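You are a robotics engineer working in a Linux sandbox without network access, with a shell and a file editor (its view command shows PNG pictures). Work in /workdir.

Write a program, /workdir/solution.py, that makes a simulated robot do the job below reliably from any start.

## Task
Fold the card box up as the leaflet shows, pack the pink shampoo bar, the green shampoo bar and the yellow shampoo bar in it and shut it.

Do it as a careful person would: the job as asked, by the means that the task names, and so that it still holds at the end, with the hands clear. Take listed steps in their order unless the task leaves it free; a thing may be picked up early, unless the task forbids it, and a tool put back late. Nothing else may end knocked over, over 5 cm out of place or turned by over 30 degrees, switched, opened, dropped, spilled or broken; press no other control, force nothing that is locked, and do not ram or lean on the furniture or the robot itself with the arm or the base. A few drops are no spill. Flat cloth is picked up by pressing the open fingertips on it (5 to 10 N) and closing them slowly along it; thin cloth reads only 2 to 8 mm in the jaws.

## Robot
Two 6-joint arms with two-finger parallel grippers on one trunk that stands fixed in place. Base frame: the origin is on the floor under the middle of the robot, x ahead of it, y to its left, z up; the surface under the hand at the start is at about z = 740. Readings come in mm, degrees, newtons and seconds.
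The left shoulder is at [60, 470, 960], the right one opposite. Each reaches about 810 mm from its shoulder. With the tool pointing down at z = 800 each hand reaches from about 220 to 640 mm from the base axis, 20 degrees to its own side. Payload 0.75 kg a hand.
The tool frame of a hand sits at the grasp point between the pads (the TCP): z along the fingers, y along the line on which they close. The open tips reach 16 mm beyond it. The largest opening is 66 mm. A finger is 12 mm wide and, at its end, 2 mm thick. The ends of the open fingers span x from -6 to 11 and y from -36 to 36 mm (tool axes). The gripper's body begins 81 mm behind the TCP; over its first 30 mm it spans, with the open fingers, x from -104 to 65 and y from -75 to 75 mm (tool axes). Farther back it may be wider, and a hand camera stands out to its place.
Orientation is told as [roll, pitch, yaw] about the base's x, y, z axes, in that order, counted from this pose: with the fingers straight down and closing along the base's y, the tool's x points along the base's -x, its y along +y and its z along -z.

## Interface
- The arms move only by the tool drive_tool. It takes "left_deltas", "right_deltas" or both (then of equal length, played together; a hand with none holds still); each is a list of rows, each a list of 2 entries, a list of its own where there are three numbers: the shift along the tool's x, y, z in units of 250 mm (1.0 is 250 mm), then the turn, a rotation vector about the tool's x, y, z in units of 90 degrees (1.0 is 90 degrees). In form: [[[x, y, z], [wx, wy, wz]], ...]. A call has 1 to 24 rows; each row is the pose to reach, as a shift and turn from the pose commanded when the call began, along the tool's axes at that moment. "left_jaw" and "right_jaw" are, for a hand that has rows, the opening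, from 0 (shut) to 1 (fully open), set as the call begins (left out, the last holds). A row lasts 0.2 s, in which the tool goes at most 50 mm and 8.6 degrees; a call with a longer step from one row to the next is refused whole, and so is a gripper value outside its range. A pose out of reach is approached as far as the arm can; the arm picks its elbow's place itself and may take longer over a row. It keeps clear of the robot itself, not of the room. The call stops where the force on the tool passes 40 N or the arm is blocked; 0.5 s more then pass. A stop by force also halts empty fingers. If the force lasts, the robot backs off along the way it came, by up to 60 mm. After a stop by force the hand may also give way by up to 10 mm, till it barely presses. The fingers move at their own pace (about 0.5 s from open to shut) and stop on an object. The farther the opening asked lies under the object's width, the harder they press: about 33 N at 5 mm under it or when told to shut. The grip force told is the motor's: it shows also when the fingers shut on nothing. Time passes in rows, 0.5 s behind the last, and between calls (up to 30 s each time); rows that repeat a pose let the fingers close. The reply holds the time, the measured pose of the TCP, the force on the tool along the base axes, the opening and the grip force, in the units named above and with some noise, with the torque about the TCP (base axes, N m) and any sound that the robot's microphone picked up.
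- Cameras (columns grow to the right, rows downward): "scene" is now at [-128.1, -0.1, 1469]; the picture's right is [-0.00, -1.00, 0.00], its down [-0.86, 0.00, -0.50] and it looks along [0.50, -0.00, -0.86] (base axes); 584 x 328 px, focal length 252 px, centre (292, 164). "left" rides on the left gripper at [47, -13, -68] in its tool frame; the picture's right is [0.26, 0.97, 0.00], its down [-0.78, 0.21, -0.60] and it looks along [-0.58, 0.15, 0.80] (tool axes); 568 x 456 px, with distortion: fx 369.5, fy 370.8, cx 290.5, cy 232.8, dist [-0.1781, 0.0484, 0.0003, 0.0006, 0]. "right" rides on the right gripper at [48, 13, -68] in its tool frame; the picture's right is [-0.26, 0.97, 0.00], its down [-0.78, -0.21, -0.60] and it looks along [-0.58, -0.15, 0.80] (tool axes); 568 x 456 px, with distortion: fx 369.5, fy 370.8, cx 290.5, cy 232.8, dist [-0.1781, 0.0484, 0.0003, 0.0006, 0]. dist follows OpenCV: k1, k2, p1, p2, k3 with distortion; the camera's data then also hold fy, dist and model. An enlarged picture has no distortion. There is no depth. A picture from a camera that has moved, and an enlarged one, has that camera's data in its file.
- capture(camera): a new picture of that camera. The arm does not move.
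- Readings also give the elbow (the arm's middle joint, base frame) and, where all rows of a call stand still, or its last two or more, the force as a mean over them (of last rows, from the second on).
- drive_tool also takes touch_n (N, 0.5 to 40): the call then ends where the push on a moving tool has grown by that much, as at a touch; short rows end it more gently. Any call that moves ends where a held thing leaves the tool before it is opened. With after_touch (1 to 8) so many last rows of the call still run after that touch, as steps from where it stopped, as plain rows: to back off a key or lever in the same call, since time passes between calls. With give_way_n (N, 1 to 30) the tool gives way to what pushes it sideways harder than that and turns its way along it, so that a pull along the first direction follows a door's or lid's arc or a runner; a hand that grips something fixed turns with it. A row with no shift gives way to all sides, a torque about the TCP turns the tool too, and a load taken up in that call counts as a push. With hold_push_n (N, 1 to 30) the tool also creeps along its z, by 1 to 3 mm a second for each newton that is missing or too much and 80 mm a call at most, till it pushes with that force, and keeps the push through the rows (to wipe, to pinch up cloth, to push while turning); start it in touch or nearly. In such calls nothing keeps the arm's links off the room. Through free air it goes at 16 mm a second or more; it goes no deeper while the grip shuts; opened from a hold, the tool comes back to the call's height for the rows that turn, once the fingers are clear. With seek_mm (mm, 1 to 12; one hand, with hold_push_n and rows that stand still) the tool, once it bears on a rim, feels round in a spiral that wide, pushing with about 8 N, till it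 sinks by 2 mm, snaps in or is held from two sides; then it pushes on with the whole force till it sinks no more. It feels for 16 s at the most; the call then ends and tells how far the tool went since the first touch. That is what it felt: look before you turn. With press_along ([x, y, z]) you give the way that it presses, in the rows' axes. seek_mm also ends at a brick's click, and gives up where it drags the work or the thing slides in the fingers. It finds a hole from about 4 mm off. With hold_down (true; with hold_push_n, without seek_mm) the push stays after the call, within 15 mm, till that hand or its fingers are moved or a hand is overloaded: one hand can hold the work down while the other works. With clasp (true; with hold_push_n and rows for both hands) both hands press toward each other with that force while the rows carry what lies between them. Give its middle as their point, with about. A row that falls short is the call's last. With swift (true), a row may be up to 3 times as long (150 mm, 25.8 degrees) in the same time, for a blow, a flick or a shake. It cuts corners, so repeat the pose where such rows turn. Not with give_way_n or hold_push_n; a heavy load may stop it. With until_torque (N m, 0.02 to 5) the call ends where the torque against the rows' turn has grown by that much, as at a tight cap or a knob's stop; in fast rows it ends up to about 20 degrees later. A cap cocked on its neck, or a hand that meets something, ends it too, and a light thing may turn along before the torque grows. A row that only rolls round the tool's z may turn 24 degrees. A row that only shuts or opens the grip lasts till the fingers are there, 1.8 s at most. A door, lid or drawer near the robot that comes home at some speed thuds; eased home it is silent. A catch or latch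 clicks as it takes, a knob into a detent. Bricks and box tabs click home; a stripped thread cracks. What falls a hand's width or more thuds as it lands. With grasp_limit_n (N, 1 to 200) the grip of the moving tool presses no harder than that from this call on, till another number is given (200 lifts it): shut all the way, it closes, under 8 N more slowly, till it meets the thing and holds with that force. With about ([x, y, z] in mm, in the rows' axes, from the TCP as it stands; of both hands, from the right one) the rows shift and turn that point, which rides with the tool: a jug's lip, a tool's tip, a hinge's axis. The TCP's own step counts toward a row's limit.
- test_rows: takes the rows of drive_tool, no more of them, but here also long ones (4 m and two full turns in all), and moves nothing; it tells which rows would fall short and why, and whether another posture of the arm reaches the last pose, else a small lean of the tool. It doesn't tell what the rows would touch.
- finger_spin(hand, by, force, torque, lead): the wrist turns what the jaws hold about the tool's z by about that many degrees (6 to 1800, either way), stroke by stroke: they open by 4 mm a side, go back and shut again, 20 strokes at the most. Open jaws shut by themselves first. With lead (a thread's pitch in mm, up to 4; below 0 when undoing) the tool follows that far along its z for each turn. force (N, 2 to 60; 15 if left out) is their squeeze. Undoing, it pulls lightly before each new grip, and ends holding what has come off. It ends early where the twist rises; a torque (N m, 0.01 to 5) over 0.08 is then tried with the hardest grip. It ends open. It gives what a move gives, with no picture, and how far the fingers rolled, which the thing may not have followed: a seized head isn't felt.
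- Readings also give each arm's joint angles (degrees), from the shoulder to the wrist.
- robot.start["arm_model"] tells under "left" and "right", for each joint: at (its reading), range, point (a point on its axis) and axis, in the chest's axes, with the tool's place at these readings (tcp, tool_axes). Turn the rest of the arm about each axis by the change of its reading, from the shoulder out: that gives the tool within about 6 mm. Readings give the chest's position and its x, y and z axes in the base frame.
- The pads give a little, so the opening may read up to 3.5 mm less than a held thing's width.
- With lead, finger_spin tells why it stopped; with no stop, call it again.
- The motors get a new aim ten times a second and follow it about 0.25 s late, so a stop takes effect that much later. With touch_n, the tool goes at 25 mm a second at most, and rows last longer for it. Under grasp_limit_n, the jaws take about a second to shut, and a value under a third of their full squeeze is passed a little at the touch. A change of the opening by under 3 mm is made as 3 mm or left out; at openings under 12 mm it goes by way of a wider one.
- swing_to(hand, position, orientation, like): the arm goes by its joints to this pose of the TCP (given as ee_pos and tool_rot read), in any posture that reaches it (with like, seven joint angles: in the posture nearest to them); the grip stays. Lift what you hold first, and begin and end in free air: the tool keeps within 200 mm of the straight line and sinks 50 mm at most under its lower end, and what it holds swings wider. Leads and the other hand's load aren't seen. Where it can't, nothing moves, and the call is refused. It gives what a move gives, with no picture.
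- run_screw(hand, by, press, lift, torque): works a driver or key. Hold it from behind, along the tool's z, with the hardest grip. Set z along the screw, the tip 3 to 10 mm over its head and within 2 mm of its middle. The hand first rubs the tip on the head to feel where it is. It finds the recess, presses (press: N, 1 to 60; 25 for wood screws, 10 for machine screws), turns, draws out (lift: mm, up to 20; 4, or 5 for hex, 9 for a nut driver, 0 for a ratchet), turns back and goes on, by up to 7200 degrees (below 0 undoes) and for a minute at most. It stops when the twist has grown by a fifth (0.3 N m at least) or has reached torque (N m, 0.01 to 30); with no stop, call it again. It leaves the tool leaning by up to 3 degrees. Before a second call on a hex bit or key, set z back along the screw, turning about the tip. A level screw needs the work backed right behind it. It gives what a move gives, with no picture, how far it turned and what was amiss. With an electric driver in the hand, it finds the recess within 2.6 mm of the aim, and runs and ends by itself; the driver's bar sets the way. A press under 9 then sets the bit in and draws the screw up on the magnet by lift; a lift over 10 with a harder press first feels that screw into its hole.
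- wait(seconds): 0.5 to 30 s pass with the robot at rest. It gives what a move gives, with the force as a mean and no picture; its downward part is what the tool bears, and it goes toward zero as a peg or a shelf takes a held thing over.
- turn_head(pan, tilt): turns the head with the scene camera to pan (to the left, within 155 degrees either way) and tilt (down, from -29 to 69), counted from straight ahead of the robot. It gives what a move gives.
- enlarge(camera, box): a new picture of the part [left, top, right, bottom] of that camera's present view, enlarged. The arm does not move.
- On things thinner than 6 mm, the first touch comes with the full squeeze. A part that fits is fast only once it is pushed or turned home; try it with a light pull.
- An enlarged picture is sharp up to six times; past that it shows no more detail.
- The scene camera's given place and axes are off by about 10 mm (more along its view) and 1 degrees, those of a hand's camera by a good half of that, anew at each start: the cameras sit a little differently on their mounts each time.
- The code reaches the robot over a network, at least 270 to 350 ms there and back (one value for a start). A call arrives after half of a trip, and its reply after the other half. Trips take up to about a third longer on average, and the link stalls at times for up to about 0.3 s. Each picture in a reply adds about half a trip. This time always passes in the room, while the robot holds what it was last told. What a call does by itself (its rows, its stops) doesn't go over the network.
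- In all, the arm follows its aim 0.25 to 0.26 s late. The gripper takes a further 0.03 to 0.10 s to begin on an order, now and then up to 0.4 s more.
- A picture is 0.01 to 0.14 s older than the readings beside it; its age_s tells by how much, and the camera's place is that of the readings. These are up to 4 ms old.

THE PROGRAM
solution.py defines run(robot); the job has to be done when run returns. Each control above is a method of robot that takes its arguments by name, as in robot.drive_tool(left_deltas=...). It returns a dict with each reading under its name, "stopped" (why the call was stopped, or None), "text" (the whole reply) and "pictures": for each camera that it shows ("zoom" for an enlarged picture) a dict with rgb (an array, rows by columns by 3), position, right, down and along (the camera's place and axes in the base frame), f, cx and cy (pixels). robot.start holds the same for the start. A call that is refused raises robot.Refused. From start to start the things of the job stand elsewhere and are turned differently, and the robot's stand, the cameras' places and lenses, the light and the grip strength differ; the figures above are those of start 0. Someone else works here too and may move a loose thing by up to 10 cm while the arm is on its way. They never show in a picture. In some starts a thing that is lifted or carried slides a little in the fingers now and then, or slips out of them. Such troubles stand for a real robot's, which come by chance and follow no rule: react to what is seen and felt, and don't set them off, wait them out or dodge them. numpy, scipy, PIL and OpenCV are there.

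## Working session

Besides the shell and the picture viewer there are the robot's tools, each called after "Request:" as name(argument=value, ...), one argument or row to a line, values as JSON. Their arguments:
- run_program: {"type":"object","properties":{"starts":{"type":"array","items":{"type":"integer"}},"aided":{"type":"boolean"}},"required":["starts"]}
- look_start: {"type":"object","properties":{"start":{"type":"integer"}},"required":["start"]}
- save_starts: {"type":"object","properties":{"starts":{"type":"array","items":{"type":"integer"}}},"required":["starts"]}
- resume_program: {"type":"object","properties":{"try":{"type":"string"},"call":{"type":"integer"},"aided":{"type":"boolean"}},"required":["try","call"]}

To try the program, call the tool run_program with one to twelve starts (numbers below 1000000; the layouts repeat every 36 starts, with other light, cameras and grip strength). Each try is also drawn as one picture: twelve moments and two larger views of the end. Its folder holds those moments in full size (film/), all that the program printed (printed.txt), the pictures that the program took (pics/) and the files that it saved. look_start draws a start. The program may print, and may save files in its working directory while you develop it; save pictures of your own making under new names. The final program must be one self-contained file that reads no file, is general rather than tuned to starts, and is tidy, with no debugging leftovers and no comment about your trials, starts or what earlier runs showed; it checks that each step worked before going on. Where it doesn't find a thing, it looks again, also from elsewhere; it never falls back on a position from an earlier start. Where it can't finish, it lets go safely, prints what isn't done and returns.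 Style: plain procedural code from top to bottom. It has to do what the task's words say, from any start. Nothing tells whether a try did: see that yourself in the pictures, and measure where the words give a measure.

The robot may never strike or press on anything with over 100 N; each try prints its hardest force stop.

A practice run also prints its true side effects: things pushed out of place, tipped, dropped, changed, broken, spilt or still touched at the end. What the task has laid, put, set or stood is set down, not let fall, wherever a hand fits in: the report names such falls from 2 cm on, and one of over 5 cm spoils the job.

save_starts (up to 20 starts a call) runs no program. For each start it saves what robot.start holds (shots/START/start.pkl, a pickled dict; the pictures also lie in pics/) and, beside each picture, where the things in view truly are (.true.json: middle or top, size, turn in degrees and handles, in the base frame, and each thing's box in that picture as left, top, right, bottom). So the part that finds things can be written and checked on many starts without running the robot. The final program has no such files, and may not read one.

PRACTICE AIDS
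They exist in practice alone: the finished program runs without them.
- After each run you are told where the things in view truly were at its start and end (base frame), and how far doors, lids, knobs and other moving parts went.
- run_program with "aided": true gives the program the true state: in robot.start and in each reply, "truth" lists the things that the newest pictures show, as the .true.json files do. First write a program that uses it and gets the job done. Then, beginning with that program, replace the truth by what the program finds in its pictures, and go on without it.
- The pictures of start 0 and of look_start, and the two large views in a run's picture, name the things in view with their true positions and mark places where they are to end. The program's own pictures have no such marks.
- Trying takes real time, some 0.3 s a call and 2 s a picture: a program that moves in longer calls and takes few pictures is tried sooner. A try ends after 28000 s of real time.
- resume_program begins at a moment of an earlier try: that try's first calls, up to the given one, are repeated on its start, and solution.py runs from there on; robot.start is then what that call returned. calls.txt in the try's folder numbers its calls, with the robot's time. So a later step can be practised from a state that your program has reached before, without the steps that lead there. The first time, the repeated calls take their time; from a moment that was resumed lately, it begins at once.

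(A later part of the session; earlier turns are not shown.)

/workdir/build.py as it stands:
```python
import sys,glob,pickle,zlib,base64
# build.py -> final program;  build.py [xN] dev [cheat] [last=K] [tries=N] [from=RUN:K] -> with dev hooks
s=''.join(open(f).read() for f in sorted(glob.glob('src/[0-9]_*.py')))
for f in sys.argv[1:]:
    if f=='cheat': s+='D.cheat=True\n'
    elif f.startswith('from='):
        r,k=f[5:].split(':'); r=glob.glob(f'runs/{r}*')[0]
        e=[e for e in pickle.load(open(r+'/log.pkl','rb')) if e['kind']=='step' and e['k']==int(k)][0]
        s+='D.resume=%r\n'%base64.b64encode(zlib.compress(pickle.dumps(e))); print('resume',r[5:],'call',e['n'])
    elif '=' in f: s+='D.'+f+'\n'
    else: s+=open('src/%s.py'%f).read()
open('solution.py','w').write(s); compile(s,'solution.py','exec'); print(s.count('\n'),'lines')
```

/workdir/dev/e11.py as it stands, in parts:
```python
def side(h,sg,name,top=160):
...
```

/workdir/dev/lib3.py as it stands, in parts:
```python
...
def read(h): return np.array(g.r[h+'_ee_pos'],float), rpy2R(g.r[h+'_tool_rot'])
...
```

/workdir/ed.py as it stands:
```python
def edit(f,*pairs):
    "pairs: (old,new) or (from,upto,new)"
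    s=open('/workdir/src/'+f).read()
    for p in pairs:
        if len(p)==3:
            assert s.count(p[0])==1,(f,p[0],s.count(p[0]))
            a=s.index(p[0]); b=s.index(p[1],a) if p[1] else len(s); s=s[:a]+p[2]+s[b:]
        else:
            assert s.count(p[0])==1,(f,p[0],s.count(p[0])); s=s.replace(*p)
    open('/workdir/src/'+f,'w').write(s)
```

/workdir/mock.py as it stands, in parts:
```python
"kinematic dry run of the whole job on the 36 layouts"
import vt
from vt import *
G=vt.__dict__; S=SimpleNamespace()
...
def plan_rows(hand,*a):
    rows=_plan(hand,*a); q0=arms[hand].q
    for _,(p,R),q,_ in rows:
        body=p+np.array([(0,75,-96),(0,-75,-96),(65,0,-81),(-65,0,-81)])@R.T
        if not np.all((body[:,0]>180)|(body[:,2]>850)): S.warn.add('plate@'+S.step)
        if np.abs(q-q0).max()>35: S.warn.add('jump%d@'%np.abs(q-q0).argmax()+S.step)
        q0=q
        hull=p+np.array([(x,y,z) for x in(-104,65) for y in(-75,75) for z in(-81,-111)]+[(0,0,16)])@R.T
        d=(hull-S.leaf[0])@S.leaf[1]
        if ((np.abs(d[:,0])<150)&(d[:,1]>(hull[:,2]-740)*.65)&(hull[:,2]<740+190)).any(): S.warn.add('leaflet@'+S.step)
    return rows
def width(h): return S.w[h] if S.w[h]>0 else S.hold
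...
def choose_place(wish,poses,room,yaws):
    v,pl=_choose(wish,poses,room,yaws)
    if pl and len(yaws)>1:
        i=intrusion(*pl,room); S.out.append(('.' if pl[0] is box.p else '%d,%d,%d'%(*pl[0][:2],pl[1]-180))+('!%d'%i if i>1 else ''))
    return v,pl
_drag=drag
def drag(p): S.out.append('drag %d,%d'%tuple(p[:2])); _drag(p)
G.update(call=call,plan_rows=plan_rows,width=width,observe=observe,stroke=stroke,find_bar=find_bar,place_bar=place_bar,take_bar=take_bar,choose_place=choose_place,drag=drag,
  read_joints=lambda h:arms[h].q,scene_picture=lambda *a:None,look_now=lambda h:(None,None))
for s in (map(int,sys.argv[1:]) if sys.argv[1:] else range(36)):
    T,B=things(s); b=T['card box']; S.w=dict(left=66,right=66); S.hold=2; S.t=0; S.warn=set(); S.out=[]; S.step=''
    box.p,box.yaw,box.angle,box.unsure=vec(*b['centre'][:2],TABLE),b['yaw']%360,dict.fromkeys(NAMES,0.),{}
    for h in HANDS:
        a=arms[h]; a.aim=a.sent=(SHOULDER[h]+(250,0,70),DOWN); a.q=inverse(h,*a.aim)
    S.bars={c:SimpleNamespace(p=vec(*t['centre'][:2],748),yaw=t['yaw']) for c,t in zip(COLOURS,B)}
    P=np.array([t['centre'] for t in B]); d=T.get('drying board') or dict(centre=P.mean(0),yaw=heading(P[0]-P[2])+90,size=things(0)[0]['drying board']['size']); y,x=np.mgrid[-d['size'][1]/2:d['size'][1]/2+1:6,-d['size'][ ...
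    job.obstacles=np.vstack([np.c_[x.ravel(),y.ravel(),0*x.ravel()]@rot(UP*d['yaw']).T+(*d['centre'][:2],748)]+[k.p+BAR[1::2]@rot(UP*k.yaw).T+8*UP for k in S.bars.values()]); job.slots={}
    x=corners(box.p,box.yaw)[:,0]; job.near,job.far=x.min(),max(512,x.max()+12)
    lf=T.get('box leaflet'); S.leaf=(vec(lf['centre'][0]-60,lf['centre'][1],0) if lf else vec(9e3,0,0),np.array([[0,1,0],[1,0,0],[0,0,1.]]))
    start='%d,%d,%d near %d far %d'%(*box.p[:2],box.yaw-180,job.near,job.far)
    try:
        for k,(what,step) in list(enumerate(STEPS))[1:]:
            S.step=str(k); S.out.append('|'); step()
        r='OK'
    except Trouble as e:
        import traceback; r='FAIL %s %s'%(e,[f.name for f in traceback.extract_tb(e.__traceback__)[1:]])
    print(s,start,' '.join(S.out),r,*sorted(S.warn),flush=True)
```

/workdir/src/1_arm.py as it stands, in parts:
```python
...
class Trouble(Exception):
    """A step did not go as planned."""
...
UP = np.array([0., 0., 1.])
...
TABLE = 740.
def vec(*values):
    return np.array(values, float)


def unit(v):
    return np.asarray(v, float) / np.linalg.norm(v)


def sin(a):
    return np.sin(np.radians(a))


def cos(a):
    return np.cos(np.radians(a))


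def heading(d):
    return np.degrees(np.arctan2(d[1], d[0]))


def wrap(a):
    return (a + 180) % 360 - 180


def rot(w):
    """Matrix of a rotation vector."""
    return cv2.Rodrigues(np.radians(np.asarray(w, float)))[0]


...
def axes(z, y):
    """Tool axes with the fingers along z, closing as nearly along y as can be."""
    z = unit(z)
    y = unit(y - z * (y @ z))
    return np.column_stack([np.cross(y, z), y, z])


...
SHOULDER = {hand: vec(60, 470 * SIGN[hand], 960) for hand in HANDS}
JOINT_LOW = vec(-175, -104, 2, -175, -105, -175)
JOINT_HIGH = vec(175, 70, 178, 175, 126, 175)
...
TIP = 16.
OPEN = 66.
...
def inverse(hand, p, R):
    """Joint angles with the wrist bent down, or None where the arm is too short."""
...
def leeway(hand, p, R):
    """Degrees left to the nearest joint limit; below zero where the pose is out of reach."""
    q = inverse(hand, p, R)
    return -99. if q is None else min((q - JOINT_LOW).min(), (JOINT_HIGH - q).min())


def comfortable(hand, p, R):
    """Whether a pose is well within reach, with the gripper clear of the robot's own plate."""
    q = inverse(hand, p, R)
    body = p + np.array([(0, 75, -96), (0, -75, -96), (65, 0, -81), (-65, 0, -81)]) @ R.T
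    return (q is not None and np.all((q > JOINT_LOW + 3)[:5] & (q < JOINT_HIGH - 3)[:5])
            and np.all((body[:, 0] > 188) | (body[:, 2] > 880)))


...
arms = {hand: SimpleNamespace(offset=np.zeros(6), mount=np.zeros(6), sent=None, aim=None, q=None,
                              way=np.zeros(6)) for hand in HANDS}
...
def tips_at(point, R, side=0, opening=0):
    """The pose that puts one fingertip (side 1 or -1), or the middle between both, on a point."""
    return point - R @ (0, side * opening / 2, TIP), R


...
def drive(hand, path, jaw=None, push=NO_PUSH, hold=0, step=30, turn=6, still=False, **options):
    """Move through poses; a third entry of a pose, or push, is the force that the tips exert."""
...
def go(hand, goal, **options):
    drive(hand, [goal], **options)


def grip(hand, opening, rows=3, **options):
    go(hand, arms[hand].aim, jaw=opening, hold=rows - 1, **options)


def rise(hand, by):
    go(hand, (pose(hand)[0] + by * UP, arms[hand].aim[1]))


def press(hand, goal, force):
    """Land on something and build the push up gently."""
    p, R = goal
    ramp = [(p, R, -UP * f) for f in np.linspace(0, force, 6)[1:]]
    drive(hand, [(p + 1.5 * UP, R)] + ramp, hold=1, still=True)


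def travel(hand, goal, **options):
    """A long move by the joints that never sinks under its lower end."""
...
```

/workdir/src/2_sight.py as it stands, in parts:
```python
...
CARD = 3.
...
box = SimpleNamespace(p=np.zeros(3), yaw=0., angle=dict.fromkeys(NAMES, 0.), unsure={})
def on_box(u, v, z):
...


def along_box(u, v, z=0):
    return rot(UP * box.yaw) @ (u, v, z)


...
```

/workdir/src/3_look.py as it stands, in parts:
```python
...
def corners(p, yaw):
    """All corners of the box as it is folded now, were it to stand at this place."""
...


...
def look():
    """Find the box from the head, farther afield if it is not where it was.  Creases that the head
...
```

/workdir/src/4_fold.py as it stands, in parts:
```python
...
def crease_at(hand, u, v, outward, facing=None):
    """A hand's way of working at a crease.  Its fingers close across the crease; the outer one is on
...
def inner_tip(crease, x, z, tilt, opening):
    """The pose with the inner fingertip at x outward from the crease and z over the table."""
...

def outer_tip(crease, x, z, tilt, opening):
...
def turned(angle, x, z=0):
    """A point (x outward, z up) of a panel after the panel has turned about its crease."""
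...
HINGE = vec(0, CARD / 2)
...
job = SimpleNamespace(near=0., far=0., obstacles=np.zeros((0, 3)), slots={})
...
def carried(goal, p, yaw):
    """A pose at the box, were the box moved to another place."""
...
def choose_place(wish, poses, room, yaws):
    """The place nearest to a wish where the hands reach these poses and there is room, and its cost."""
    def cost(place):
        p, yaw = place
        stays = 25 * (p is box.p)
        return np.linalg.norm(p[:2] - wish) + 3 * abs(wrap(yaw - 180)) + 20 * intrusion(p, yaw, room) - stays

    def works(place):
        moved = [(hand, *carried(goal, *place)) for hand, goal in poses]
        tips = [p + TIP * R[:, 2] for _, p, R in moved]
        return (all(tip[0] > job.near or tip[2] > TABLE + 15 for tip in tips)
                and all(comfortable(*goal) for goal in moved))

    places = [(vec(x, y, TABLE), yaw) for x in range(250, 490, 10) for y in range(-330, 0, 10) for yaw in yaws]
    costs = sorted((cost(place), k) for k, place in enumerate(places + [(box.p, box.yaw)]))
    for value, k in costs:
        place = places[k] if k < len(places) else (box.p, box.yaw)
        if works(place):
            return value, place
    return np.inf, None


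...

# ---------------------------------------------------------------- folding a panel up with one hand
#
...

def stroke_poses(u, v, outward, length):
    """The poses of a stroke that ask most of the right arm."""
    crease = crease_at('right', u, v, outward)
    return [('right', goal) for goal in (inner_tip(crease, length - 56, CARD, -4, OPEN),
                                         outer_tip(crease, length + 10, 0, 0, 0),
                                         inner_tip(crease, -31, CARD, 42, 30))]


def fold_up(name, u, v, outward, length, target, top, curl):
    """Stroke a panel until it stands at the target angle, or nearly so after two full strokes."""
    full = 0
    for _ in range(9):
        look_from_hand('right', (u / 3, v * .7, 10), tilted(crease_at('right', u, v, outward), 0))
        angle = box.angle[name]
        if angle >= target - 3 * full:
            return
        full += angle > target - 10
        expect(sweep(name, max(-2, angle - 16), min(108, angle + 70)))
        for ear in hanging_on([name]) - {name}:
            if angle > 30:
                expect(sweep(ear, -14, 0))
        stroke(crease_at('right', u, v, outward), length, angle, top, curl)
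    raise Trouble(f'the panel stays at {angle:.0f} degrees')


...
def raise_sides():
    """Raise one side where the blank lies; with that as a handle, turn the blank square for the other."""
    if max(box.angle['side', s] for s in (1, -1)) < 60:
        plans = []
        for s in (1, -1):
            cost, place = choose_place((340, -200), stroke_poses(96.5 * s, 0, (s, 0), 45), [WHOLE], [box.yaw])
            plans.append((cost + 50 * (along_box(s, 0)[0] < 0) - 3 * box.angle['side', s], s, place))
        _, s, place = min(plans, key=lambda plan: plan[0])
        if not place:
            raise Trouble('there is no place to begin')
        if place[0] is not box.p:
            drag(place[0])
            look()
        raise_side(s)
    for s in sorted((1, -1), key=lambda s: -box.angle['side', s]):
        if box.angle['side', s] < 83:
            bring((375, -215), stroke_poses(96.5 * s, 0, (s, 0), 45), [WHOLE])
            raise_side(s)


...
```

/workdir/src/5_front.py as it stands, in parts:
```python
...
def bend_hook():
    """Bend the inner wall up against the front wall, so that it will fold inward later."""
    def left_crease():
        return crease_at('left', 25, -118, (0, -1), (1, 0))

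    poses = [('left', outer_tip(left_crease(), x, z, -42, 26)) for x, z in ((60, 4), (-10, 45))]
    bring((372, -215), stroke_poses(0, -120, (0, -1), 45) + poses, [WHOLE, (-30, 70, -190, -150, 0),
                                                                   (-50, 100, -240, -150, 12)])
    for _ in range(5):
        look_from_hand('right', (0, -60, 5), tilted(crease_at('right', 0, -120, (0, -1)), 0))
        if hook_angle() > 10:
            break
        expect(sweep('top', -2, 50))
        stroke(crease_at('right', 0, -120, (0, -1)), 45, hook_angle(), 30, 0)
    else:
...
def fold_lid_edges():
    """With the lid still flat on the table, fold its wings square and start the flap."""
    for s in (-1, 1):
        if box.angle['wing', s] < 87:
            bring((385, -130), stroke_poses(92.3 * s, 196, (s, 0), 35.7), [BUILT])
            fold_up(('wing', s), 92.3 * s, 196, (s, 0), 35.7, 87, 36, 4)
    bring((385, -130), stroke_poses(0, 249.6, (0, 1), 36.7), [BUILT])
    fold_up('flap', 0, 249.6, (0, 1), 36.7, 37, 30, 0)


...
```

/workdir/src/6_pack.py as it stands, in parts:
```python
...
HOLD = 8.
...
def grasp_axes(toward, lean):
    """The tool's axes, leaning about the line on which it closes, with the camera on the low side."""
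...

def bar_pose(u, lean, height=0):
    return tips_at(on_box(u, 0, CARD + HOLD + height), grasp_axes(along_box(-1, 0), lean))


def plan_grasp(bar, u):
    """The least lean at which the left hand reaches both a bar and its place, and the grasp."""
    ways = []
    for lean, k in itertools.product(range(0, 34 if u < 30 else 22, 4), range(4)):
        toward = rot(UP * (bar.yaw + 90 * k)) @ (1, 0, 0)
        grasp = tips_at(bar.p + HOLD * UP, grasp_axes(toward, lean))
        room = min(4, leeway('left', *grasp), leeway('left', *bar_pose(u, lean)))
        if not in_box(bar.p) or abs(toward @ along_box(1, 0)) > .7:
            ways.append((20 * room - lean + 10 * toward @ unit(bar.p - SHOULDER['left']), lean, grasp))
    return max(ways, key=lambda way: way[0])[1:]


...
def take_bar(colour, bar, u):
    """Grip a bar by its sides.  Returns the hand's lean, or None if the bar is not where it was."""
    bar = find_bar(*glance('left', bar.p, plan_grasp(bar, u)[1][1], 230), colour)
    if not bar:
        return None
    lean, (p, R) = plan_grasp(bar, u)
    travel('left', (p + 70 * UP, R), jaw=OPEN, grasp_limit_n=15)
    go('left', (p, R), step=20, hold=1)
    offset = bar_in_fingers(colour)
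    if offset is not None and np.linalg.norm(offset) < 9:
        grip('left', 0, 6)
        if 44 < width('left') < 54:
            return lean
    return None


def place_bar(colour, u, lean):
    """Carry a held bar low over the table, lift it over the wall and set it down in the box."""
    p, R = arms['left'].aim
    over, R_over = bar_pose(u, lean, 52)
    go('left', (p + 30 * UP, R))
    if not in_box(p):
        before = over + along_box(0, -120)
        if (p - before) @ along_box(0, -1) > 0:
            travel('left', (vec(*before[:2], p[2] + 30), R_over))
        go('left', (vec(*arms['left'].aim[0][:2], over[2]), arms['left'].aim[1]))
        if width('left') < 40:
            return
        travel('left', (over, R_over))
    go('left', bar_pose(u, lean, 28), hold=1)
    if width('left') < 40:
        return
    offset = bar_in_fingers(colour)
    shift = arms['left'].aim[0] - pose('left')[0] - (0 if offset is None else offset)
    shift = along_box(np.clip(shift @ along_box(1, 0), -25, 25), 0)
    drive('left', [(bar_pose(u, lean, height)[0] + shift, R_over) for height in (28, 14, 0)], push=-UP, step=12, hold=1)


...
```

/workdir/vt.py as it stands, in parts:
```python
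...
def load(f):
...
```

```bash
cd /workdir && python3 - <<'EOF'
from ed import edit
edit('4_fold.py',
('''        tips = [p + TIP * R[:, 2] for _, p, R in moved]
''','''        tips = [p + R @ (0, side * OPEN / 2, TIP) for _, p, R in moved for side in (1, -1)]
'''),
('''    return [('right', goal) for goal in (inner_tip(crease, length - 56, CARD, -4, OPEN),
                                         outer_tip(crease, length + 10, 0, 0, 0),
                                         inner_tip(crease, -31, CARD, 42, 30))]''','''    return [('right', inner_tip(crease, length - 54, CARD, -5, OPEN)), ('right', inner_tip(crease, -31, CARD, 42, 30))]'''))
edit('6_pack.py',
("travel('left', (p + 70 * UP, R), jaw=OPEN","travel('left', (p - 70 * R[:, 2], R), jaw=OPEN"),
("    go('left', (p + 30 * UP, R))\n","    go('left', (p + 30 * R[:, 2] / R[2, 2], R))\n"))
s=open('mock.py').read()
s=s.replace("S.warn.add('jump%d@'%np.abs(q-q0).argmax()+S.step)","S.warn.add('jump%d@'%np.abs(q-q0).argmax()+S.step+str([f.name+':%d'%f.lineno for f in traceback.extract_stack()[-6:-2]])+str((q0.round(),q.round())))").replace("import vt\n","import vt,traceback\n",1)
s=s.replace("        import traceback; r=","        r=")
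open('mock.py','w').write(s)
EOF
(python3 mock.py 20 17 > /tmp/m1.txt 2>&1 & python3 mock.py 32 31 > /tmp/m2.txt 2>&1; wait); cat /tmp/m1.txt /tmp/m2.txt
```

```text
20 332,-37,39 near 152 far 587 | drag 340,-200 400,-220,0 | . | . | 350,-100,0 | 380,-130,0 . . | 340,-60,0 | l0 l8 l24 | OK jump5@1['raise_side:1138', 'fold_up:1133', 'stroke:42', 'stroke:1099'](array([ 44.,  30., 117., -39.,   4., -47.]), array([  44.,   30.,  119., -120.,    3.,   35.])) jump5@1['raise_side:1138', 'fold_up:1133', 'stroke:42', 'stroke:1099'](array([ 44.,  31., 113., -25.,   6., -61.]), array([ 44.,  31., 116., -81.,   3.,  -5.])) jump5@1['raise_side:1138', 'fold_up:1133', 'stroke:42', 'stroke:1099'](array([ 44.,  31., 116., -81.,   3.,  -5.]), array([  44.,   31.,  118., -146.,    6.,   60.])) jump5@1['raise_side:1138', 'fold_up:1133', 'stroke:42', 'stroke:1111'](array([  45.,   25.,  123., -159.,   11.,   74.]), array([ 44.,  24., 119., -96.,   3.,  10.])) jump5@1['raise_side:1138', 'fold_up:1133', 'stroke:42', 'stroke:1111'](array([  45.,   26.,  121., -157.,   10.,   72.]), array([ 44.,  25., 117., -78.,   3.,  -8.])) jump5@1['raise_side:1138', 'fold_up:1133', 'stroke:42', 'stroke:1111'](array([ 44.,  24., 119., -96.,   3.,  10.]), array([ 44.,  25., 115., -16.,  10., -69.])) jump5@1['raise_side:1138', 'fold_up:1133', 'stroke:42', 'stroke:1111'](array([ 44.,  25., 117., -78.,   3.,  -8.]), array([ 44.,  26., 113., -15.,  10., -71.])) jump5@5['fold_lid_edges:1360', 'fold_up:1133', 'stroke:42', 'stroke:1111'](array([ 27.,  20., 128., -96.,  16.,  29.]), array([ 26.,  20., 125., -61.,  15.,  -7.])) jump5@5['fold_lid_edges:1360', 'fold_up:1133', 'stroke:42', 'stroke:1111'](array([ 27.,  21., 128., -95.,  15.,  27.]), array([ 25.,  20., 124., -60.,  15.,  -8.]))
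17 323,-81,-170 near 157 far 512 | drag 340,-200 370,-220,0 FAIL there is no way to move the box ['raise_sides', 'bring', 'carry', 'carry']
32 301,-228,-1 near 158 far 512 | drag 340,-200 390,-220,-10 | 370,-220,0 | . | 330,-100,0 | 380,-130,0 . . | 340,-60,0 | l0 l8 l24 | OK jump3@1['raise_sides:1152', 'drag:55', 'drag:987', 'go:267'](array([ 42.,  18., 142.,  69.,   1.,  18.]), array([ 42.,  19., 139.,  31.,   2.,  55.])) jump5@5['fold_lid_edges:1360', 'fold_up:1133', 'stroke:42', 'stroke:1111'](array([ 27.,  20., 128., -96.,  16.,  29.]), array([ 26.,  20., 125., -61.,  15.,  -7.])) jump5@5['fold_lid_edges:1360', 'fold_up:1133', 'stroke:42', 'stroke:1111'](array([ 27.,  21., 128., -95.,  15.,  27.]), array([ 25.,  20., 124., -60.,  15.,  -8.]))
31 314,-134,2 near 170 far 512 | drag 340,-200 390,-220,-10 | 370,-220,0 | . | 350,-100,0 | 380,-130,0 . . | 340,-60,0 | l0 l12 FAIL the left hand does not reach [657. 119. 842.] ['pack_bars', 'take_bar', 'take_bar', 'travel'] jump5@5['fold_lid_edges:1360', 'fold_up:1133', 'stroke:42', 'stroke:1111'](array([ 27.,  20., 128., -96.,  16.,  29.]), array([ 26.,  20., 125., -61.,  15.,  -7.])) jump5@5['fold_lid_edges:1360', 'fold_up:1133', 'stroke:42', 'stroke:1111'](array([ 27.,  21., 128., -95.,  15.,  27.]), array([ 25.,  20., 124., -60.,  15.,  -8.]))
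```

```bash
cd /workdir && python3 - <<'EOF'
from ed import edit
edit('1_arm.py',
('''    """Whether a pose is well within reach, with the gripper clear of the robot's own plate."""''','''    """Whether a pose is well within reach, with a bent wrist and the gripper clear of the robot's plate."""'''),
("(q < JOINT_HIGH - 3)[:5])\n","(q < JOINT_HIGH - 3)[:5]) and q[4] > 13\n"))
edit('4_fold.py',
('def drag(p):','# ---------------------------------------------------------------- folding a panel','''def drag(p):
    """Slide the flat blank under a light press."""
    def tip(at, z):
        outward = (at - SHOULDER['right']) * (1, 1, 0)
        lean = np.clip(np.linalg.norm(outward) / 6 - 75, 0, 26)
        return tips_at(at + UP * z, axes(unit(outward) * sin(lean) - UP * cos(lean), np.cross(UP, outward)))

    start = on_box(0, 20, 0)
    travel('right', tip(start, 75), jaw=0, grasp_limit_n=200)
    go('right', tip(start, 11))
    press('right', tip(start, CARD), 7)
    drive('right', [tip(at, CARD) for at in np.linspace(start, start + 1.05 * (p - box.p), 6)[1:]],
          push=5 * unit(p - box.p) - 7 * UP, step=15, hold=1)
    rise('right', 90)
    box.p = p


def side_pinch(s, v, facing, radius=24):
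    angle = box.angle['side', s]
    return inner_tip(crease_at('right', 96.5 * s, v, (s, 0), (0, facing)), *HINGE + turned(angle, radius), angle - 90, 0)


def carry(p, yaw):
    """Take a raised side by its faces and slide the box to a place.  A half turn goes in two parts,
    with the lid passing on the robot's side."""
    turn = wrap(yaw - box.yaw - 80) + 80
    if turn > 110:
        carry((box.p + p) / 2, box.yaw + turn / 2)
        look()
        return carry(p, yaw)
    ways = []
    for swerve, s, facing, v in itertools.product((0, 25), (1, -1), (1, -1), (30, -20)):
        hold, places = side_pinch(s, v, facing), []
        for share in np.linspace(0, 1, 11)[1:]:
            at, toward = box.p + (p - box.p) * share, box.yaw + turn * share
            over = max(0, corners(at, toward)[:, 0].max() - job.far - 10)
            places.append((at + vec(swerve * sin(180 * share) - over * (share < 1), 0, 0), toward))
        path = [carried((hold[0] + 2 * UP, hold[1]), *place) for place in places]
        if box.angle['side', s] > 60 and all(comfortable('right', *goal) for goal in [hold] + path):
            rolls = [inverse('right', *goal)[5] for goal in [hold] + path]
            if np.abs(rolls).max() < 170 and np.abs(np.diff(rolls)).max() < 90:
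                ways.append((np.abs(rolls).mean() - v + 10 * swerve, side_pinch(s, v, facing, 85), hold, path))
    if not ways:
        raise Trouble('there is no way to move the box')
    _, hover, hold, path = min(ways, key=lambda way: way[0])
    travel('right', hover, jaw=36, grasp_limit_n=200)
    go('right', hold)
    grip('right', 0, 4)
    if not 1 < width('right') < 6:
        raise Trouble('the side was missed')
    drive('right', path + [carried(hold, p, yaw)], step=20, turn=5, hold=1)
    box.p, box.yaw = p, yaw
    grip('right', 30, 2)
    rise('right', 70)


def bring(wish, poses, room):
    """Put the box where the next step can be done, unless it is there already."""
    handle = max((-1, 1), key=lambda s: box.angle['side', s] > 60)
    _, place = choose_place(wish, poses + [('right', side_pinch(handle, 30, 1))], room, range(160, 211, 10))
    if not place:
        raise Trouble('there is no place for the next step')
    if place[0] is not box.p:
        look()
        carry(*place)


'''),
('def stroke_poses','def fold_up','''def stroke_poses(u, v, outward, length, top):
    """The poses of a stroke that ask most of the right arm."""
    crease = crease_at('right', u, v, outward)
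    return ([('right', inner_tip(crease, length - 54, CARD, -5, OPEN))]
            + [('right', inner_tip(crease, -31, CARD, top - less, 30)) for less in (0, 8, 16)])


'''),
("choose_place((340, -200), stroke_poses(96.5 * s, 0, (s, 0), 45)","choose_place((340, -200), stroke_poses(96.5 * s, 0, (s, 0), 45, 42)"),
("bring((375, -215), stroke_poses(96.5 * s, 0, (s, 0), 45)","bring((375, -215), stroke_poses(96.5 * s, 0, (s, 0), 45, 42)"))
edit('5_front.py',
("stroke_poses(0, -120, (0, -1), 45)","stroke_poses(0, -120, (0, -1), 45, 30)"),
("stroke_poses(92.3 * s, 196, (s, 0), 35.7)","stroke_poses(92.3 * s, 196, (s, 0), 35.7, 36)"),
("stroke_poses(0, 249.6, (0, 1), 36.7)","stroke_poses(0, 249.6, (0, 1), 36.7, 30)"))
edit('6_pack.py',
('''def bar_pose(u, lean, height=0):
    return tips_at(on_box(u, 0, CARD + HOLD + height), grasp_axes(along_box(-1, 0), lean))
''','''def bar_pose(u, lean, height=0):
    """The pose that holds a bar over its place, leaning no more than the near side and bars allow."""
    allowed = min(lean, 20 if u > 30 else 32)
    height += 25 * sin(lean - allowed)
    return tips_at(on_box(u, 0, CARD + HOLD + height), grasp_axes(along_box(-1, 0), allowed))
'''),
("range(0, 34 if u < 30 else 22, 4)","range(0, 45, 4)"))
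EOF
sed -i "s/+S.step+str(\[f.name.*q.round())))/+S.step)/" mock.py
time (python3 mock.py 17 12 26 4 5 15 19 > /tmp/m1.txt 2>&1 & python3 mock.py 20 32 31 28 30 6 1 > /tmp/m2.txt 2>&1; wait); cat /tmp/m1.txt /tmp/m2.txt
```

```text
17 323,-81,-170 near 157 far 512 | drag 340,-200 370,-220,0 | . | . | 350,-100,0 | 380,-120,0 . . | 340,-60,0 | l0 l8 l24 | OK jump5@5
12 361,-182,156 near 189 far 583 | drag 340,-200 370,-220,0 | . | . | 350,-100,0 | 380,-120,0 . . | 340,-60,0 | l0 l8 l24 | OK jump5@5
26 374,-177,160 near 206 far 584 | drag 340,-200 370,-220,0 | . | . | 350,-100,0 | 380,-120,0 . . | 340,-60,0 | l0 l8 l24 | OK
4 409,-84,22 near 239 far 625 | drag 340,-200 400,-220,0 | . | . | 350,-100,0 | 380,-120,0 . . | 340,-60,0 | l0 l8 l24 | OK jump5@1
5 345,-258,33 near 167 far 589 | drag 260,-160 400,-220,0 | . | . | 310,-120,0 | 380,-120,0 . . | 340,-60,0 | l0 l8 l24 | OK
15 452,-86,30 near 277 far 689 | drag 300,-170 440,-220,0 | 370,-220,0 | . | 350,-100,0 | 380,-120,0 390,-130,10 380,-130,0 | 350,-60,0 | l0 l8 l28 | OK jump5@1
19 419,-299,-2 near 275 far 574 | drag 340,-250 430,-250,0 | 350,-250,0 | 340,-250,0 | 290,-120,-10!46 | 370,-160,-10 420,-160,0 . | 340,-70,0!71 | l0 l12 l32 | OK
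20 332,-37,39 near 152 far 587 | drag 250,-140 400,-220,0 | . | . | 350,-100,0 | 380,-120,0 . . | 340,-60,0 | l0 l8 l24 | OK jump5@1
32 301,-228,-1 near 158 far 512 | drag 340,-200 390,-220,-10 | 370,-220,0 | . | 330,-100,0 | 380,-120,0 . . | 340,-60,0 | l0 l8 l24 | OK
31 314,-134,2 near 170 far 512 | drag 340,-200 390,-220,-10 | 370,-220,0 | . | 350,-100,0 | 380,-120,0 . . | 340,-60,0 | l0 l12 FAIL the left hand does not reach [646. 116. 768.] ['pack_bars', 'take_bar', 'take_bar', 'go', 'drive', 'plan_rows', 'plan_rows']
28 438,-121,1 near 295 far 592 | drag 340,-200 450,-220,0 | 370,-220,0 | . | 350,-100,0 | 380,-120,0 400,-130,10 380,-130,0 | 360,-60,0 | l0 l12 l32 | OK
30 292,-107,-35 near 55 far 512 | drag 330,-200 390,-220,-10 | 370,-220,0 | . | 350,-100,0 | 380,-120,0 . . | 340,-60,0 | l0 l8 l24 | OK
6 305,-66,-34 near 70 far 512 | drag 330,-200 390,-220,-10 | 370,-220,0 | . | 350,-100,0 | 380,-120,0 . . | 340,-60,0 | l0 l8 l24 | OK
1 337,-182,-3 near 192 far 512 | 390,-220,-10 | 370,-220,0 | . | 350,-100,0 | 380,-120,0 . . | 340,-60,0 | l0 l8 l24 | OK
real	1m27.805s
user	2m50.916s
sys	0m0.207s
```

```bash
cd /workdir && cat > t12.py <<'EOF'
from vt import *
for s in (31,33,4,7,19,25,30):
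    B=[t for c in ('scene','left') for t in json.load(open(f'shots/{s}/pics/000_{c}.true.json'))['things'] if t['name']=='shampoo bar']
    t=max(B,key=lambda t:np.linalg.norm(t['centre']-SHOULDER['left'])); p=vec(*t['centre'][:2],748); d=p-SHOULDER['left']
    a=(t['yaw']-heading(d)+45)%90-45; toward=rot(UP*(heading(d)+a))@(1,0,0)
    print(s,p,'r %.0f delta %.0f'%(np.hypot(*d[:2]),a),[(l,round(leeway('left',*tips_at(p+HOLD*UP,grasp_axes(toward,l))))) for l in range(16,61,4)])
    if s==31:
        for z in (8,14):
          for dl in (0,10,20): print(z,dl,[round(leeway('left',*tips_at(p+z*UP-toward*dl,grasp_axes(toward,l)))) for l in range(16,61,4)])
EOF
python3 t12.py
```

```text
31 [657. 119. 748.] r 693 delta 43 [(16, -99), (20, -99), (24, -99), (28, -99), (32, -99), (36, -99), (40, -5), (44, -3), (48, -1), (52, -1), (56, -1), (60, -2)]
8 0 [-99, -99, -99, -99, -99, -99, -5, -3, -1, -1, -1, -2]
8 10 [-99, -99, -99, -99, -99, -5, -2, 0, 1, 1, 1, 0]
8 20 [-99, -99, -99, -99, -5, -1, 1, 2, 2, 3, 2, 1]
14 0 [-99, -99, -99, -99, -99, -99, -4, -2, -1, 0, 0, -1]
14 10 [-99, -99, -99, -99, -99, -4, -1, 1, 1, 2, 1, 1]
14 20 [-99, -99, -99, -99, -4, 0, 2, 3, 3, 3, 3, 2]
33 [638. 146. 748.] r 663 delta 41 [(16, -99), (20, -99), (24, -1), (28, 3), (32, 5), (36, 7), (40, 8), (44, 8), (48, 8), (52, 8), (56, 8), (60, 7)]
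4 [607. 220. 748.] r 601 delta 20 [(16, 17), (20, 19), (24, 21), (28, 22), (32, 24), (36, 24), (40, 25), (44, 25), (48, 24), (52, 24), (56, 23), (60, 21)]
7 [560.  63. 748.] r 645 delta 44 [(16, -3), (20, 2), (24, 5), (28, 8), (32, 9), (36, 10), (40, 11), (44, 11), (48, 11), (52, 10), (56, 9), (60, 8)]
19 [418. -16. 748.] r 604 delta -16 [(16, 17), (20, 19), (24, 21), (28, 22), (32, 24), (36, 24), (40, 25), (44, 25), (48, 24), (52, 24), (56, 23), (60, 20)]
25 [611. 228. 748.] r 602 delta 13 [(16, 17), (20, 20), (24, 22), (28, 23), (32, 24), (36, 25), (40, 25), (44, 25), (48, 25), (52, 24), (56, 20), (60, 14)]
30 [596. 208. 748.] r 597 delta -30 [(16, 17), (20, 19), (24, 21), (28, 22), (32, 23), (36, 23), (40, 23), (44, 23), (48, 23), (52, 22), (56, 21), (60, 20)]
```

```bash
cd /workdir && python3 - <<'EOF'
from ed import edit
edit('4_fold.py',
("    places = [(vec(x, y, TABLE), yaw) for x in range(250, 490, 10) for y in range(-330, 0, 10) for yaw in yaws]\n",
 "    nearest = max(290, 10 * int(job.near / 10) + 50)\n    places = [(vec(x, y, TABLE), yaw) for x in range(nearest, 490, 10) for y in range(-330, 0, 10) for yaw in yaws]\n"))
edit('1_arm.py',
("    return -99. if q is None else min((q - JOINT_LOW).min(), (JOINT_HIGH - q).min())","    if q is None:\n        return -99.\n    return min((q - arms[hand].offset - JOINT_LOW).min(), (JOINT_HIGH + arms[hand].offset - q).min())"))
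EOF
python3 mock.py 5 & python3 mock.py 15; wait; python3 build.py dev cheat tries=3
```

```text
15 452,-86,30 near 277 far 689 | drag 320,-140 440,-220,0 | 370,-220,0 | . | 350,-100,0 | 380,-120,0 390,-130,10 380,-130,0 | 350,-60,0 | l0 l8 l28 | OK jump5@1
5 345,-258,33 near 167 far 589 | drag 360,-200 370,-220,0 | . | . | 310,-120,0 | 380,-120,0 . . | 340,-60,0 | l0 l8 l24 | OK
1839 lines
```

Request:
run_program(
  starts=[0,12,15,22],
  aided=true,
)

```text
start 0: the program ran to its end; ended at 1749 s after 813 calls; force stops 0; side effects: none; picture: runs/083_start0/film.png
truly, at the start (base frame, mm): card box middle [381.0, -84.0, 741.0], turned -178.0 degrees; shampoo bar middle [580.0, 182.0, 759.0], turned 71.0 degrees; card box inside top [381.0, -85.0, 743.0], turned -178.0 degrees; shampoo bar middle [499.0, 220.0, 759.0], turned 57.0 degrees; shampoo bar middle [417.0, 258.0, 759.0], turned 68.0 degrees; drying board middle [499.0, 220.0, 744.0], turned 65.0 degrees; card box front wall middle [378.0, 11.0, 741.0], turned to -0.0 degrees (shut 90.0, open 0.0); card box right side middle [262.0, -88.0, 741.0], turned to 0.0 degrees (shut 90.0, open 0.0); card box wall top middle [377.0, 36.0, 741.0], turned to -0.0 degrees (shut 90.0, open 0.0); card box right front ear middle [259.0, 9.0, 741.0], turned to -0.0 degrees (shut 90.0, open 0.0); card box inner wall middle [376.0, 62.0, 741.0], turned to 0.0 degrees (shut 90.0, open 0.0); card box back wall middle [384.0, -178.0, 741.0], turned to -0.0 degrees (shut 90.0, open 0.0); card box left side middle [500.0, -80.0, 741.0], turned to 0.0 degrees (shut 90.0, open 0.0); card box right back ear middle [265.0, -181.0, 741.0], turned to 0.0 degrees (shut 90.0, open 0.0); card box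 left front ear middle [497.0, 17.0, 741.0], turned to -0.0 degrees (shut 90.0, open 0.0); card box left back ear middle [503.0, -173.0, 741.0], turned to 0.0 degrees (shut 90.0, open 0.0)
truly, at the end (base frame, mm): card box middle [351.0, -57.0, 741.0], turned 179.0 degrees; shampoo bar middle [409.0, -58.0, 754.0], turned 89.0 degrees; card box inside top [351.0, -59.0, 743.0], turned 179.0 degrees; shampoo bar middle [350.0, -56.0, 754.0], turned 89.0 degrees; shampoo bar middle [291.0, -54.0, 754.0], turned 90.0 degrees; drying board middle [499.0, 220.0, 744.0], turned 65.0 degrees; card box back wall middle [350.0, -130.0, 764.0], turned to 87.4 degrees (shut 90.0, open 0.0); card box right back ear middle [279.0, -125.0, 764.0], turned to 89.5 degrees (shut 90.0, open 0.0); card box left back ear middle [420.0, -127.0, 763.0], turned to 89.4 degrees (shut 90.0, open 0.0)
truly, parts that move: card box front wall turns from 90 (shut) to 0 (open) degrees: -0 at the start, -2.4 to 90.7 on the way, 89.4 at the end; card box right side turns from 90 (shut) to 0 (open) degrees: 0 at the start, 0 to 149.2 on the way, 88.8 at the end; card box wall top turns from 90 (shut) to 0 (open) degrees: -0 at the start, -0.2 to 118.1 on the way, 87.6 at the end; card box right front ear turns from 90 (shut) to 0 (open) degrees: -0 at the start, -30.3 to 155.3 on the way, 89.6 at the end; card box inner wall turns from 90 (shut) to 0 (open) degrees: 0 at the start, -1.3 to 108.5 on the way, 91.5 at the end; card box back wall turns from 90 (shut) to 0 (open) degrees: -0 at the start, -1.8 to 91.1 on the way, 87.4 at the end; card box left side turns from 90 (shut) to 0 (open) degrees: 0 at the start, 0 to 146.7 on the way, 91.3 at the end; card box right back ear turns from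 90 (shut) to 0 (open) degrees: 0 at the start, -30.9 to 158.9 on the way, 89.5 at the end
Trying to fold the ears in: the ears do not stand square.
The box is folded, packed and shut.

start 12: the program ran to its end; ended at 1956 s after 928 calls; force stops 0; side effects: none; picture: runs/083_start12/film.png
truly, at the start (base frame, mm): card box middle [361.0, -182.0, 741.0], turned -24.0 degrees; shampoo bar middle [525.0, 230.0, 759.0], turned 106.0 degrees; card box inside top [361.0, -180.0, 743.0], turned -24.0 degrees; shampoo bar middle [436.0, 215.0, 759.0], turned 92.0 degrees; shampoo bar middle [347.0, 200.0, 759.0], turned 103.0 degrees; drying board middle [436.0, 215.0, 744.0], turned 100.0 degrees; card box left lid wing middle [336.0, 32.0, 741.0], turned to 0.0 degrees (shut 90.0, open 0.0); card box lid flap middle [469.0, 63.0, 741.0], turned to 0.0 degrees (shut 90.0, open 0.0); card box left back ear middle [290.0, -48.0, 741.0], turned to 0.0 degrees (shut 90.0, open 0.0); card box left side middle [252.0, -134.0, 741.0], turned to 0.0 degrees (shut 90.0, open 0.0); card box back wall middle [399.0, -96.0, 741.0], turned to -0.0 degrees (shut 90.0, open 0.0); card box left front ear middle [213.0, -222.0, 741.0], turned to -0.0 degrees (shut 90.0, open 0.0); card box lid middle [435.0, -14.0, 741.0], turned to 0.0 degrees (shut 90.0, open 0.0); card box front wall middle [322.0, -268.0, 741.0], turned to -0.0 degrees (shut 90.0, open 0.0); card box wall top middle [312.0, -292.0, 741.0], turned to -0.0 degrees (shut 90.0, open 0.0); card box inner wall middle [302.0, -315.0, 741.0], turned to 0.0 degrees (shut 90.0, open 0.0)
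truly, at the end (base frame, mm): card box middle [354.0, -60.0, 741.0], turned -180.0 degrees; shampoo bar middle [406.0, -61.0, 754.0], turned 90.0 degrees; card box inside top [354.0, -62.0, 743.0], turned -180.0 degrees; shampoo bar middle [352.0, -59.0, 754.0], turned 92.0 degrees; shampoo bar middle [296.0, -57.0, 754.0], turned -180.0 degrees; drying board middle [436.0, 215.0, 744.0], turned 100.0 degrees; card box back wall middle [354.0, -133.0, 764.0], turned to 87.4 degrees (shut 90.0, open 0.0); card box right back ear middle [283.0, -129.0, 764.0], turned to 89.4 degrees (shut 90.0, open 0.0); card box left back ear middle [425.0, -128.0, 763.0], turned to 89.5 degrees (shut 90.0, open 0.0)
truly, parts that move: card box left lid wing turns from 90 (shut) to 0 (open) degrees: 0 at the start, 0 to 158.1 on the way, 92.7 at the end; card box lid flap turns from 90 (shut) to 0 (open) degrees: 0 at the start, 0 to 118.7 on the way, 84.3 at the end; card box left back ear turns from 90 (shut) to 0 (open) degrees: 0 at the start, -28.5 to 163 on the way, 89.5 at the end; card box left side turns from 90 (shut) to 0 (open) degrees: 0 at the start, 0 to 148.3 on the way, 91.5 at the end; card box back wall turns from 90 (shut) to 0 (open) degrees: -0 at the start, -1.7 to 90.9 on the way, 87.4 at the end; card box left front ear turns from 90 (shut) to 0 (open) degrees: -0 at the start, -28 to 163.5 on the way, 89.6 at the end; card box lid turns from 90 (shut) to 0 (open) degrees: 0 at the start, -0.3 to 95.2 on the way, 95.2 at the end; card box front wall turns from 90 (shut) to 0 (open) degrees: -0 at the start, -0.2 to 90.8 on the way, 89.4 at the end
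Trying to pack the bars: the green bar is not in the box.
The box is folded, packed and shut.

start 15: the program ran to its end; ended at 990 s after 441 calls; force stops 2, the hardest at 47 N; side effects: bar box is still touched; bar box inner is still touched; picture: runs/083_start15/film.png
truly, at the start (base frame, mm): card box middle [452.0, -86.0, 741.0], turned -150.0 degrees; shampoo bar middle [377.0, 173.0, 759.0], turned -80.0 degrees; card box inside top [453.0, -88.0, 743.0], turned -150.0 degrees; shampoo bar middle [467.0, 179.0, 759.0], turned -94.0 degrees; shampoo bar middle [556.0, 186.0, 759.0], turned -83.0 degrees; card box right front ear middle [301.0, -61.0, 741.0], turned to -0.0 degrees (shut 90.0, open 0.0); card box right side middle [348.0, -145.0, 741.0], turned to 0.0 degrees (shut 90.0, open 0.0); drying board middle [467.0, 179.0, 744.0], turned -86.0 degrees; card box front wall middle [405.0, -4.0, 741.0], turned to -0.0 degrees (shut 90.0, open 0.0); card box wall top middle [393.0, 18.0, 741.0], turned to -0.0 degrees (shut 90.0, open 0.0); card box inner wall middle [380.0, 41.0, 741.0], turned to 0.0 degrees (shut 90.0, open 0.0); card box right back ear middle [395.0, -226.0, 741.0], turned to 0.0 degrees (shut 90.0, open 0.0); card box left front ear middle [508.0, 57.0, 741.0], turned to -0.0 degrees (shut 90.0, open 0.0); card box back wall middle [498.0, -168.0, 741.0], turned to -0.0 degrees (shut 90.0, open 0.0); card box left side middle [556.0, -27.0, 741.0], turned to 0.0 degrees (shut 90.0, open 0.0); card box right lid wing middle [449.0, -302.0, 741.0], turned to 0.0 degrees (shut 90.0, open 0.0)
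truly, at the end (base frame, mm): card box middle [354.0, -103.0, 741.0], turned 179.0 degrees; shampoo bar middle [377.0, 173.0, 759.0], turned -80.0 degrees; card box inside top [354.0, -105.0, 743.0], turned 179.0 degrees; shampoo bar middle [467.0, 179.0, 759.0], turned -94.0 degrees; shampoo bar middle [556.0, 186.0, 759.0], turned -83.0 degrees; card box inner wall middle [355.0, -64.0, 792.0], turned to 5.6 degrees (shut 90.0, open 0.0); card box wall top middle [355.0, -39.0, 787.0], turned to 69.8 degrees (shut 90.0, open 0.0); card box front wall middle [355.0, -33.0, 764.0], turned to 95.1 degrees (shut 90.0, open 0.0); card box back wall middle [353.0, -197.0, 742.0], turned to 0.1 degrees (shut 90.0, open 0.0); card box left back ear middle [429.0, -172.0, 768.0], turned to 90.8 degrees (shut 90.0, open 0.0); card box right front ear middle [276.0, -52.0, 768.0], turned to 129.4 degrees (shut 90.0, open 0.0); card box right back ear middle [278.0, -171.0, 768.0], turned to 89.7 degrees (shut 90.0, open 0.0); card box left front ear middle [433.0, -53.0, 768.0], turned to 128.2 degrees (shut 90.0, open 0.0); card box left side middle [455.0, -104.0, 764.0], turned to 80.1 degrees (shut 90.0, open 0.0); card box right side middle [254.0, -102.0, 764.0], turned to 79.7 degrees (shut 90.0, open 0.0); card box lid middle [353.0, -286.0, 742.0], turned to -0.1 degrees (shut 90.0, open 0.0)
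truly, parts that move: card box right front ear turns from 90 (shut) to 0 (open) degrees: -0 at the start, -7 to 170.8 on the way, 129.4 at the end; card box right side turns from 90 (shut) to 0 (open) degrees: 0 at the start, 0 to 139.9 on the way, 79.7 at the end; card box front wall turns from 90 (shut) to 0 (open) degrees: -0 at the start, -2.8 to 107.2 on the way, 95.1 at the end; card box wall top turns from 90 (shut) to 0 (open) degrees: -0 at the start, -0.2 to 120.3 on the way, 69.8 at the end; card box inner wall turns from 90 (shut) to 0 (open) degrees: 0 at the start, -4.9 to 13.8 on the way, 5.6 at the end; card box right back ear turns from 90 (shut) to 0 (open) degrees: 0 at the start, -7.3 to 160.1 on the way, 89.7 at the end; card box left front ear turns from 90 (shut) to 0 (open) degrees: -0 at the start, -21.4 to 171.2 on the way, 128.2 at the end; card box back wall turns from 90 (shut) to 0 (open) degrees: -0 at the start, -0.8 to 0.7 on the way, 0.1 at the end
Trying to raise the sides: the right hand was stopped: stopped in row 3 (right hand): the force on the tool passed its limit at 47 N (the readings are from after the stop); the commanded pose is now the measured one.
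Trying to roll the front wall over: the left hand does not reach [341. -47. 771.].
gave up (dev)

start 22: the program ran to its end; ended at 1646 s after 783 calls; force stops 2, the hardest at 47 N; side effects: none; picture: runs/083_start22/film.png
truly, at the start (base frame, mm): card box middle [275.0, -122.0, 741.0], turned 177.0 degrees; shampoo bar middle [440.0, 111.0, 759.0], turned 17.0 degrees; card box inside top [275.0, -124.0, 743.0], turned 177.0 degrees; shampoo bar middle [422.0, 199.0, 759.0], turned 3.0 degrees; shampoo bar middle [404.0, 287.0, 759.0], turned 14.0 degrees; drying board middle [422.0, 199.0, 744.0], turned 11.0 degrees; card box front wall middle [280.0, -28.0, 741.0], turned to -0.0 degrees (shut 90.0, open 0.0); card box wall top middle [282.0, -2.0, 741.0], turned to -0.0 degrees (shut 90.0, open 0.0); card box inner wall middle [283.0, 24.0, 741.0], turned to 0.0 degrees (shut 90.0, open 0.0); card box left front ear middle [399.0, -31.0, 741.0], turned to -0.0 degrees (shut 90.0, open 0.0); card box left side middle [394.0, -128.0, 741.0], turned to 0.0 degrees (shut 90.0, open 0.0); card box back wall middle [271.0, -216.0, 741.0], turned to -0.0 degrees (shut 90.0, open 0.0); card box left back ear middle [389.0, -222.0, 741.0], turned to 0.0 degrees (shut 90.0, open 0.0); card box lid middle [266.0, -305.0, 741.0], turned to 0.0 degrees (shut 90.0, open 0.0); card box left lid wing middle [375.0, -313.0, 741.0], turned to 0.0 degrees (shut 90.0, open 0.0); box leaflet middle [640.0, -146.0, 873.0], turned -87.0 degrees
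truly, at the end (base frame, mm): card box middle [349.0, -38.0, 741.0], turned 179.0 degrees; shampoo bar middle [403.0, -40.0, 754.0], turned 88.0 degrees; card box inside top [349.0, -40.0, 743.0], turned 179.0 degrees; shampoo bar middle [351.0, -38.0, 754.0], turned -2.0 degrees; shampoo bar middle [290.0, -39.0, 754.0], turned -2.0 degrees; drying board middle [422.0, 199.0, 744.0], turned 11.0 degrees; card box back wall middle [348.0, -111.0, 764.0], turned to 87.4 degrees (shut 90.0, open 0.0)
truly, parts that move: card box front wall turns from 90 (shut) to 0 (open) degrees: -0 at the start, -0.7 to 91.1 on the way, 89.4 at the end; card box wall top turns from 90 (shut) to 0 (open) degrees: -0 at the start, -0.2 to 120.3 on the way, 94.9 at the end; card box inner wall turns from 90 (shut) to 0 (open) degrees: 0 at the start, -1.9 to 109.1 on the way, 84.2 at the end; card box left front ear turns from 90 (shut) to 0 (open) degrees: -0 at the start, -27.8 to 153.7 on the way, 89.6 at the end; card box left side turns from 90 (shut) to 0 (open) degrees: 0 at the start, 0 to 148.4 on the way, 89.8 at the end; card box back wall turns from 90 (shut) to 0 (open) degrees: -0 at the start, -0.7 to 90.7 on the way, 87.4 at the end; card box left back ear turns from 90 (shut) to 0 (open) degrees: 0 at the start, -27.9 to 162.5 on the way, 89.4 at the end; card box lid turns from 90 (shut) to 0 (open) degrees: 0 at the start, -0.2 to 95.4 on the way, 95.4 at the end
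Trying to fold the wings and the flap: the right hand was stopped: stopped in row 2 (right hand): the force on the tool passed its limit at 47 N (the readings are from after the stop); the commanded pose is now the measured one.
Trying to shut the lid: the right hand was stopped: stopped in row 1 (right hand): the force on the tool passed its limit at 41 N (the readings are from after the stop); the commanded pose is now the measured one.
The box is folded, packed and shut.
```

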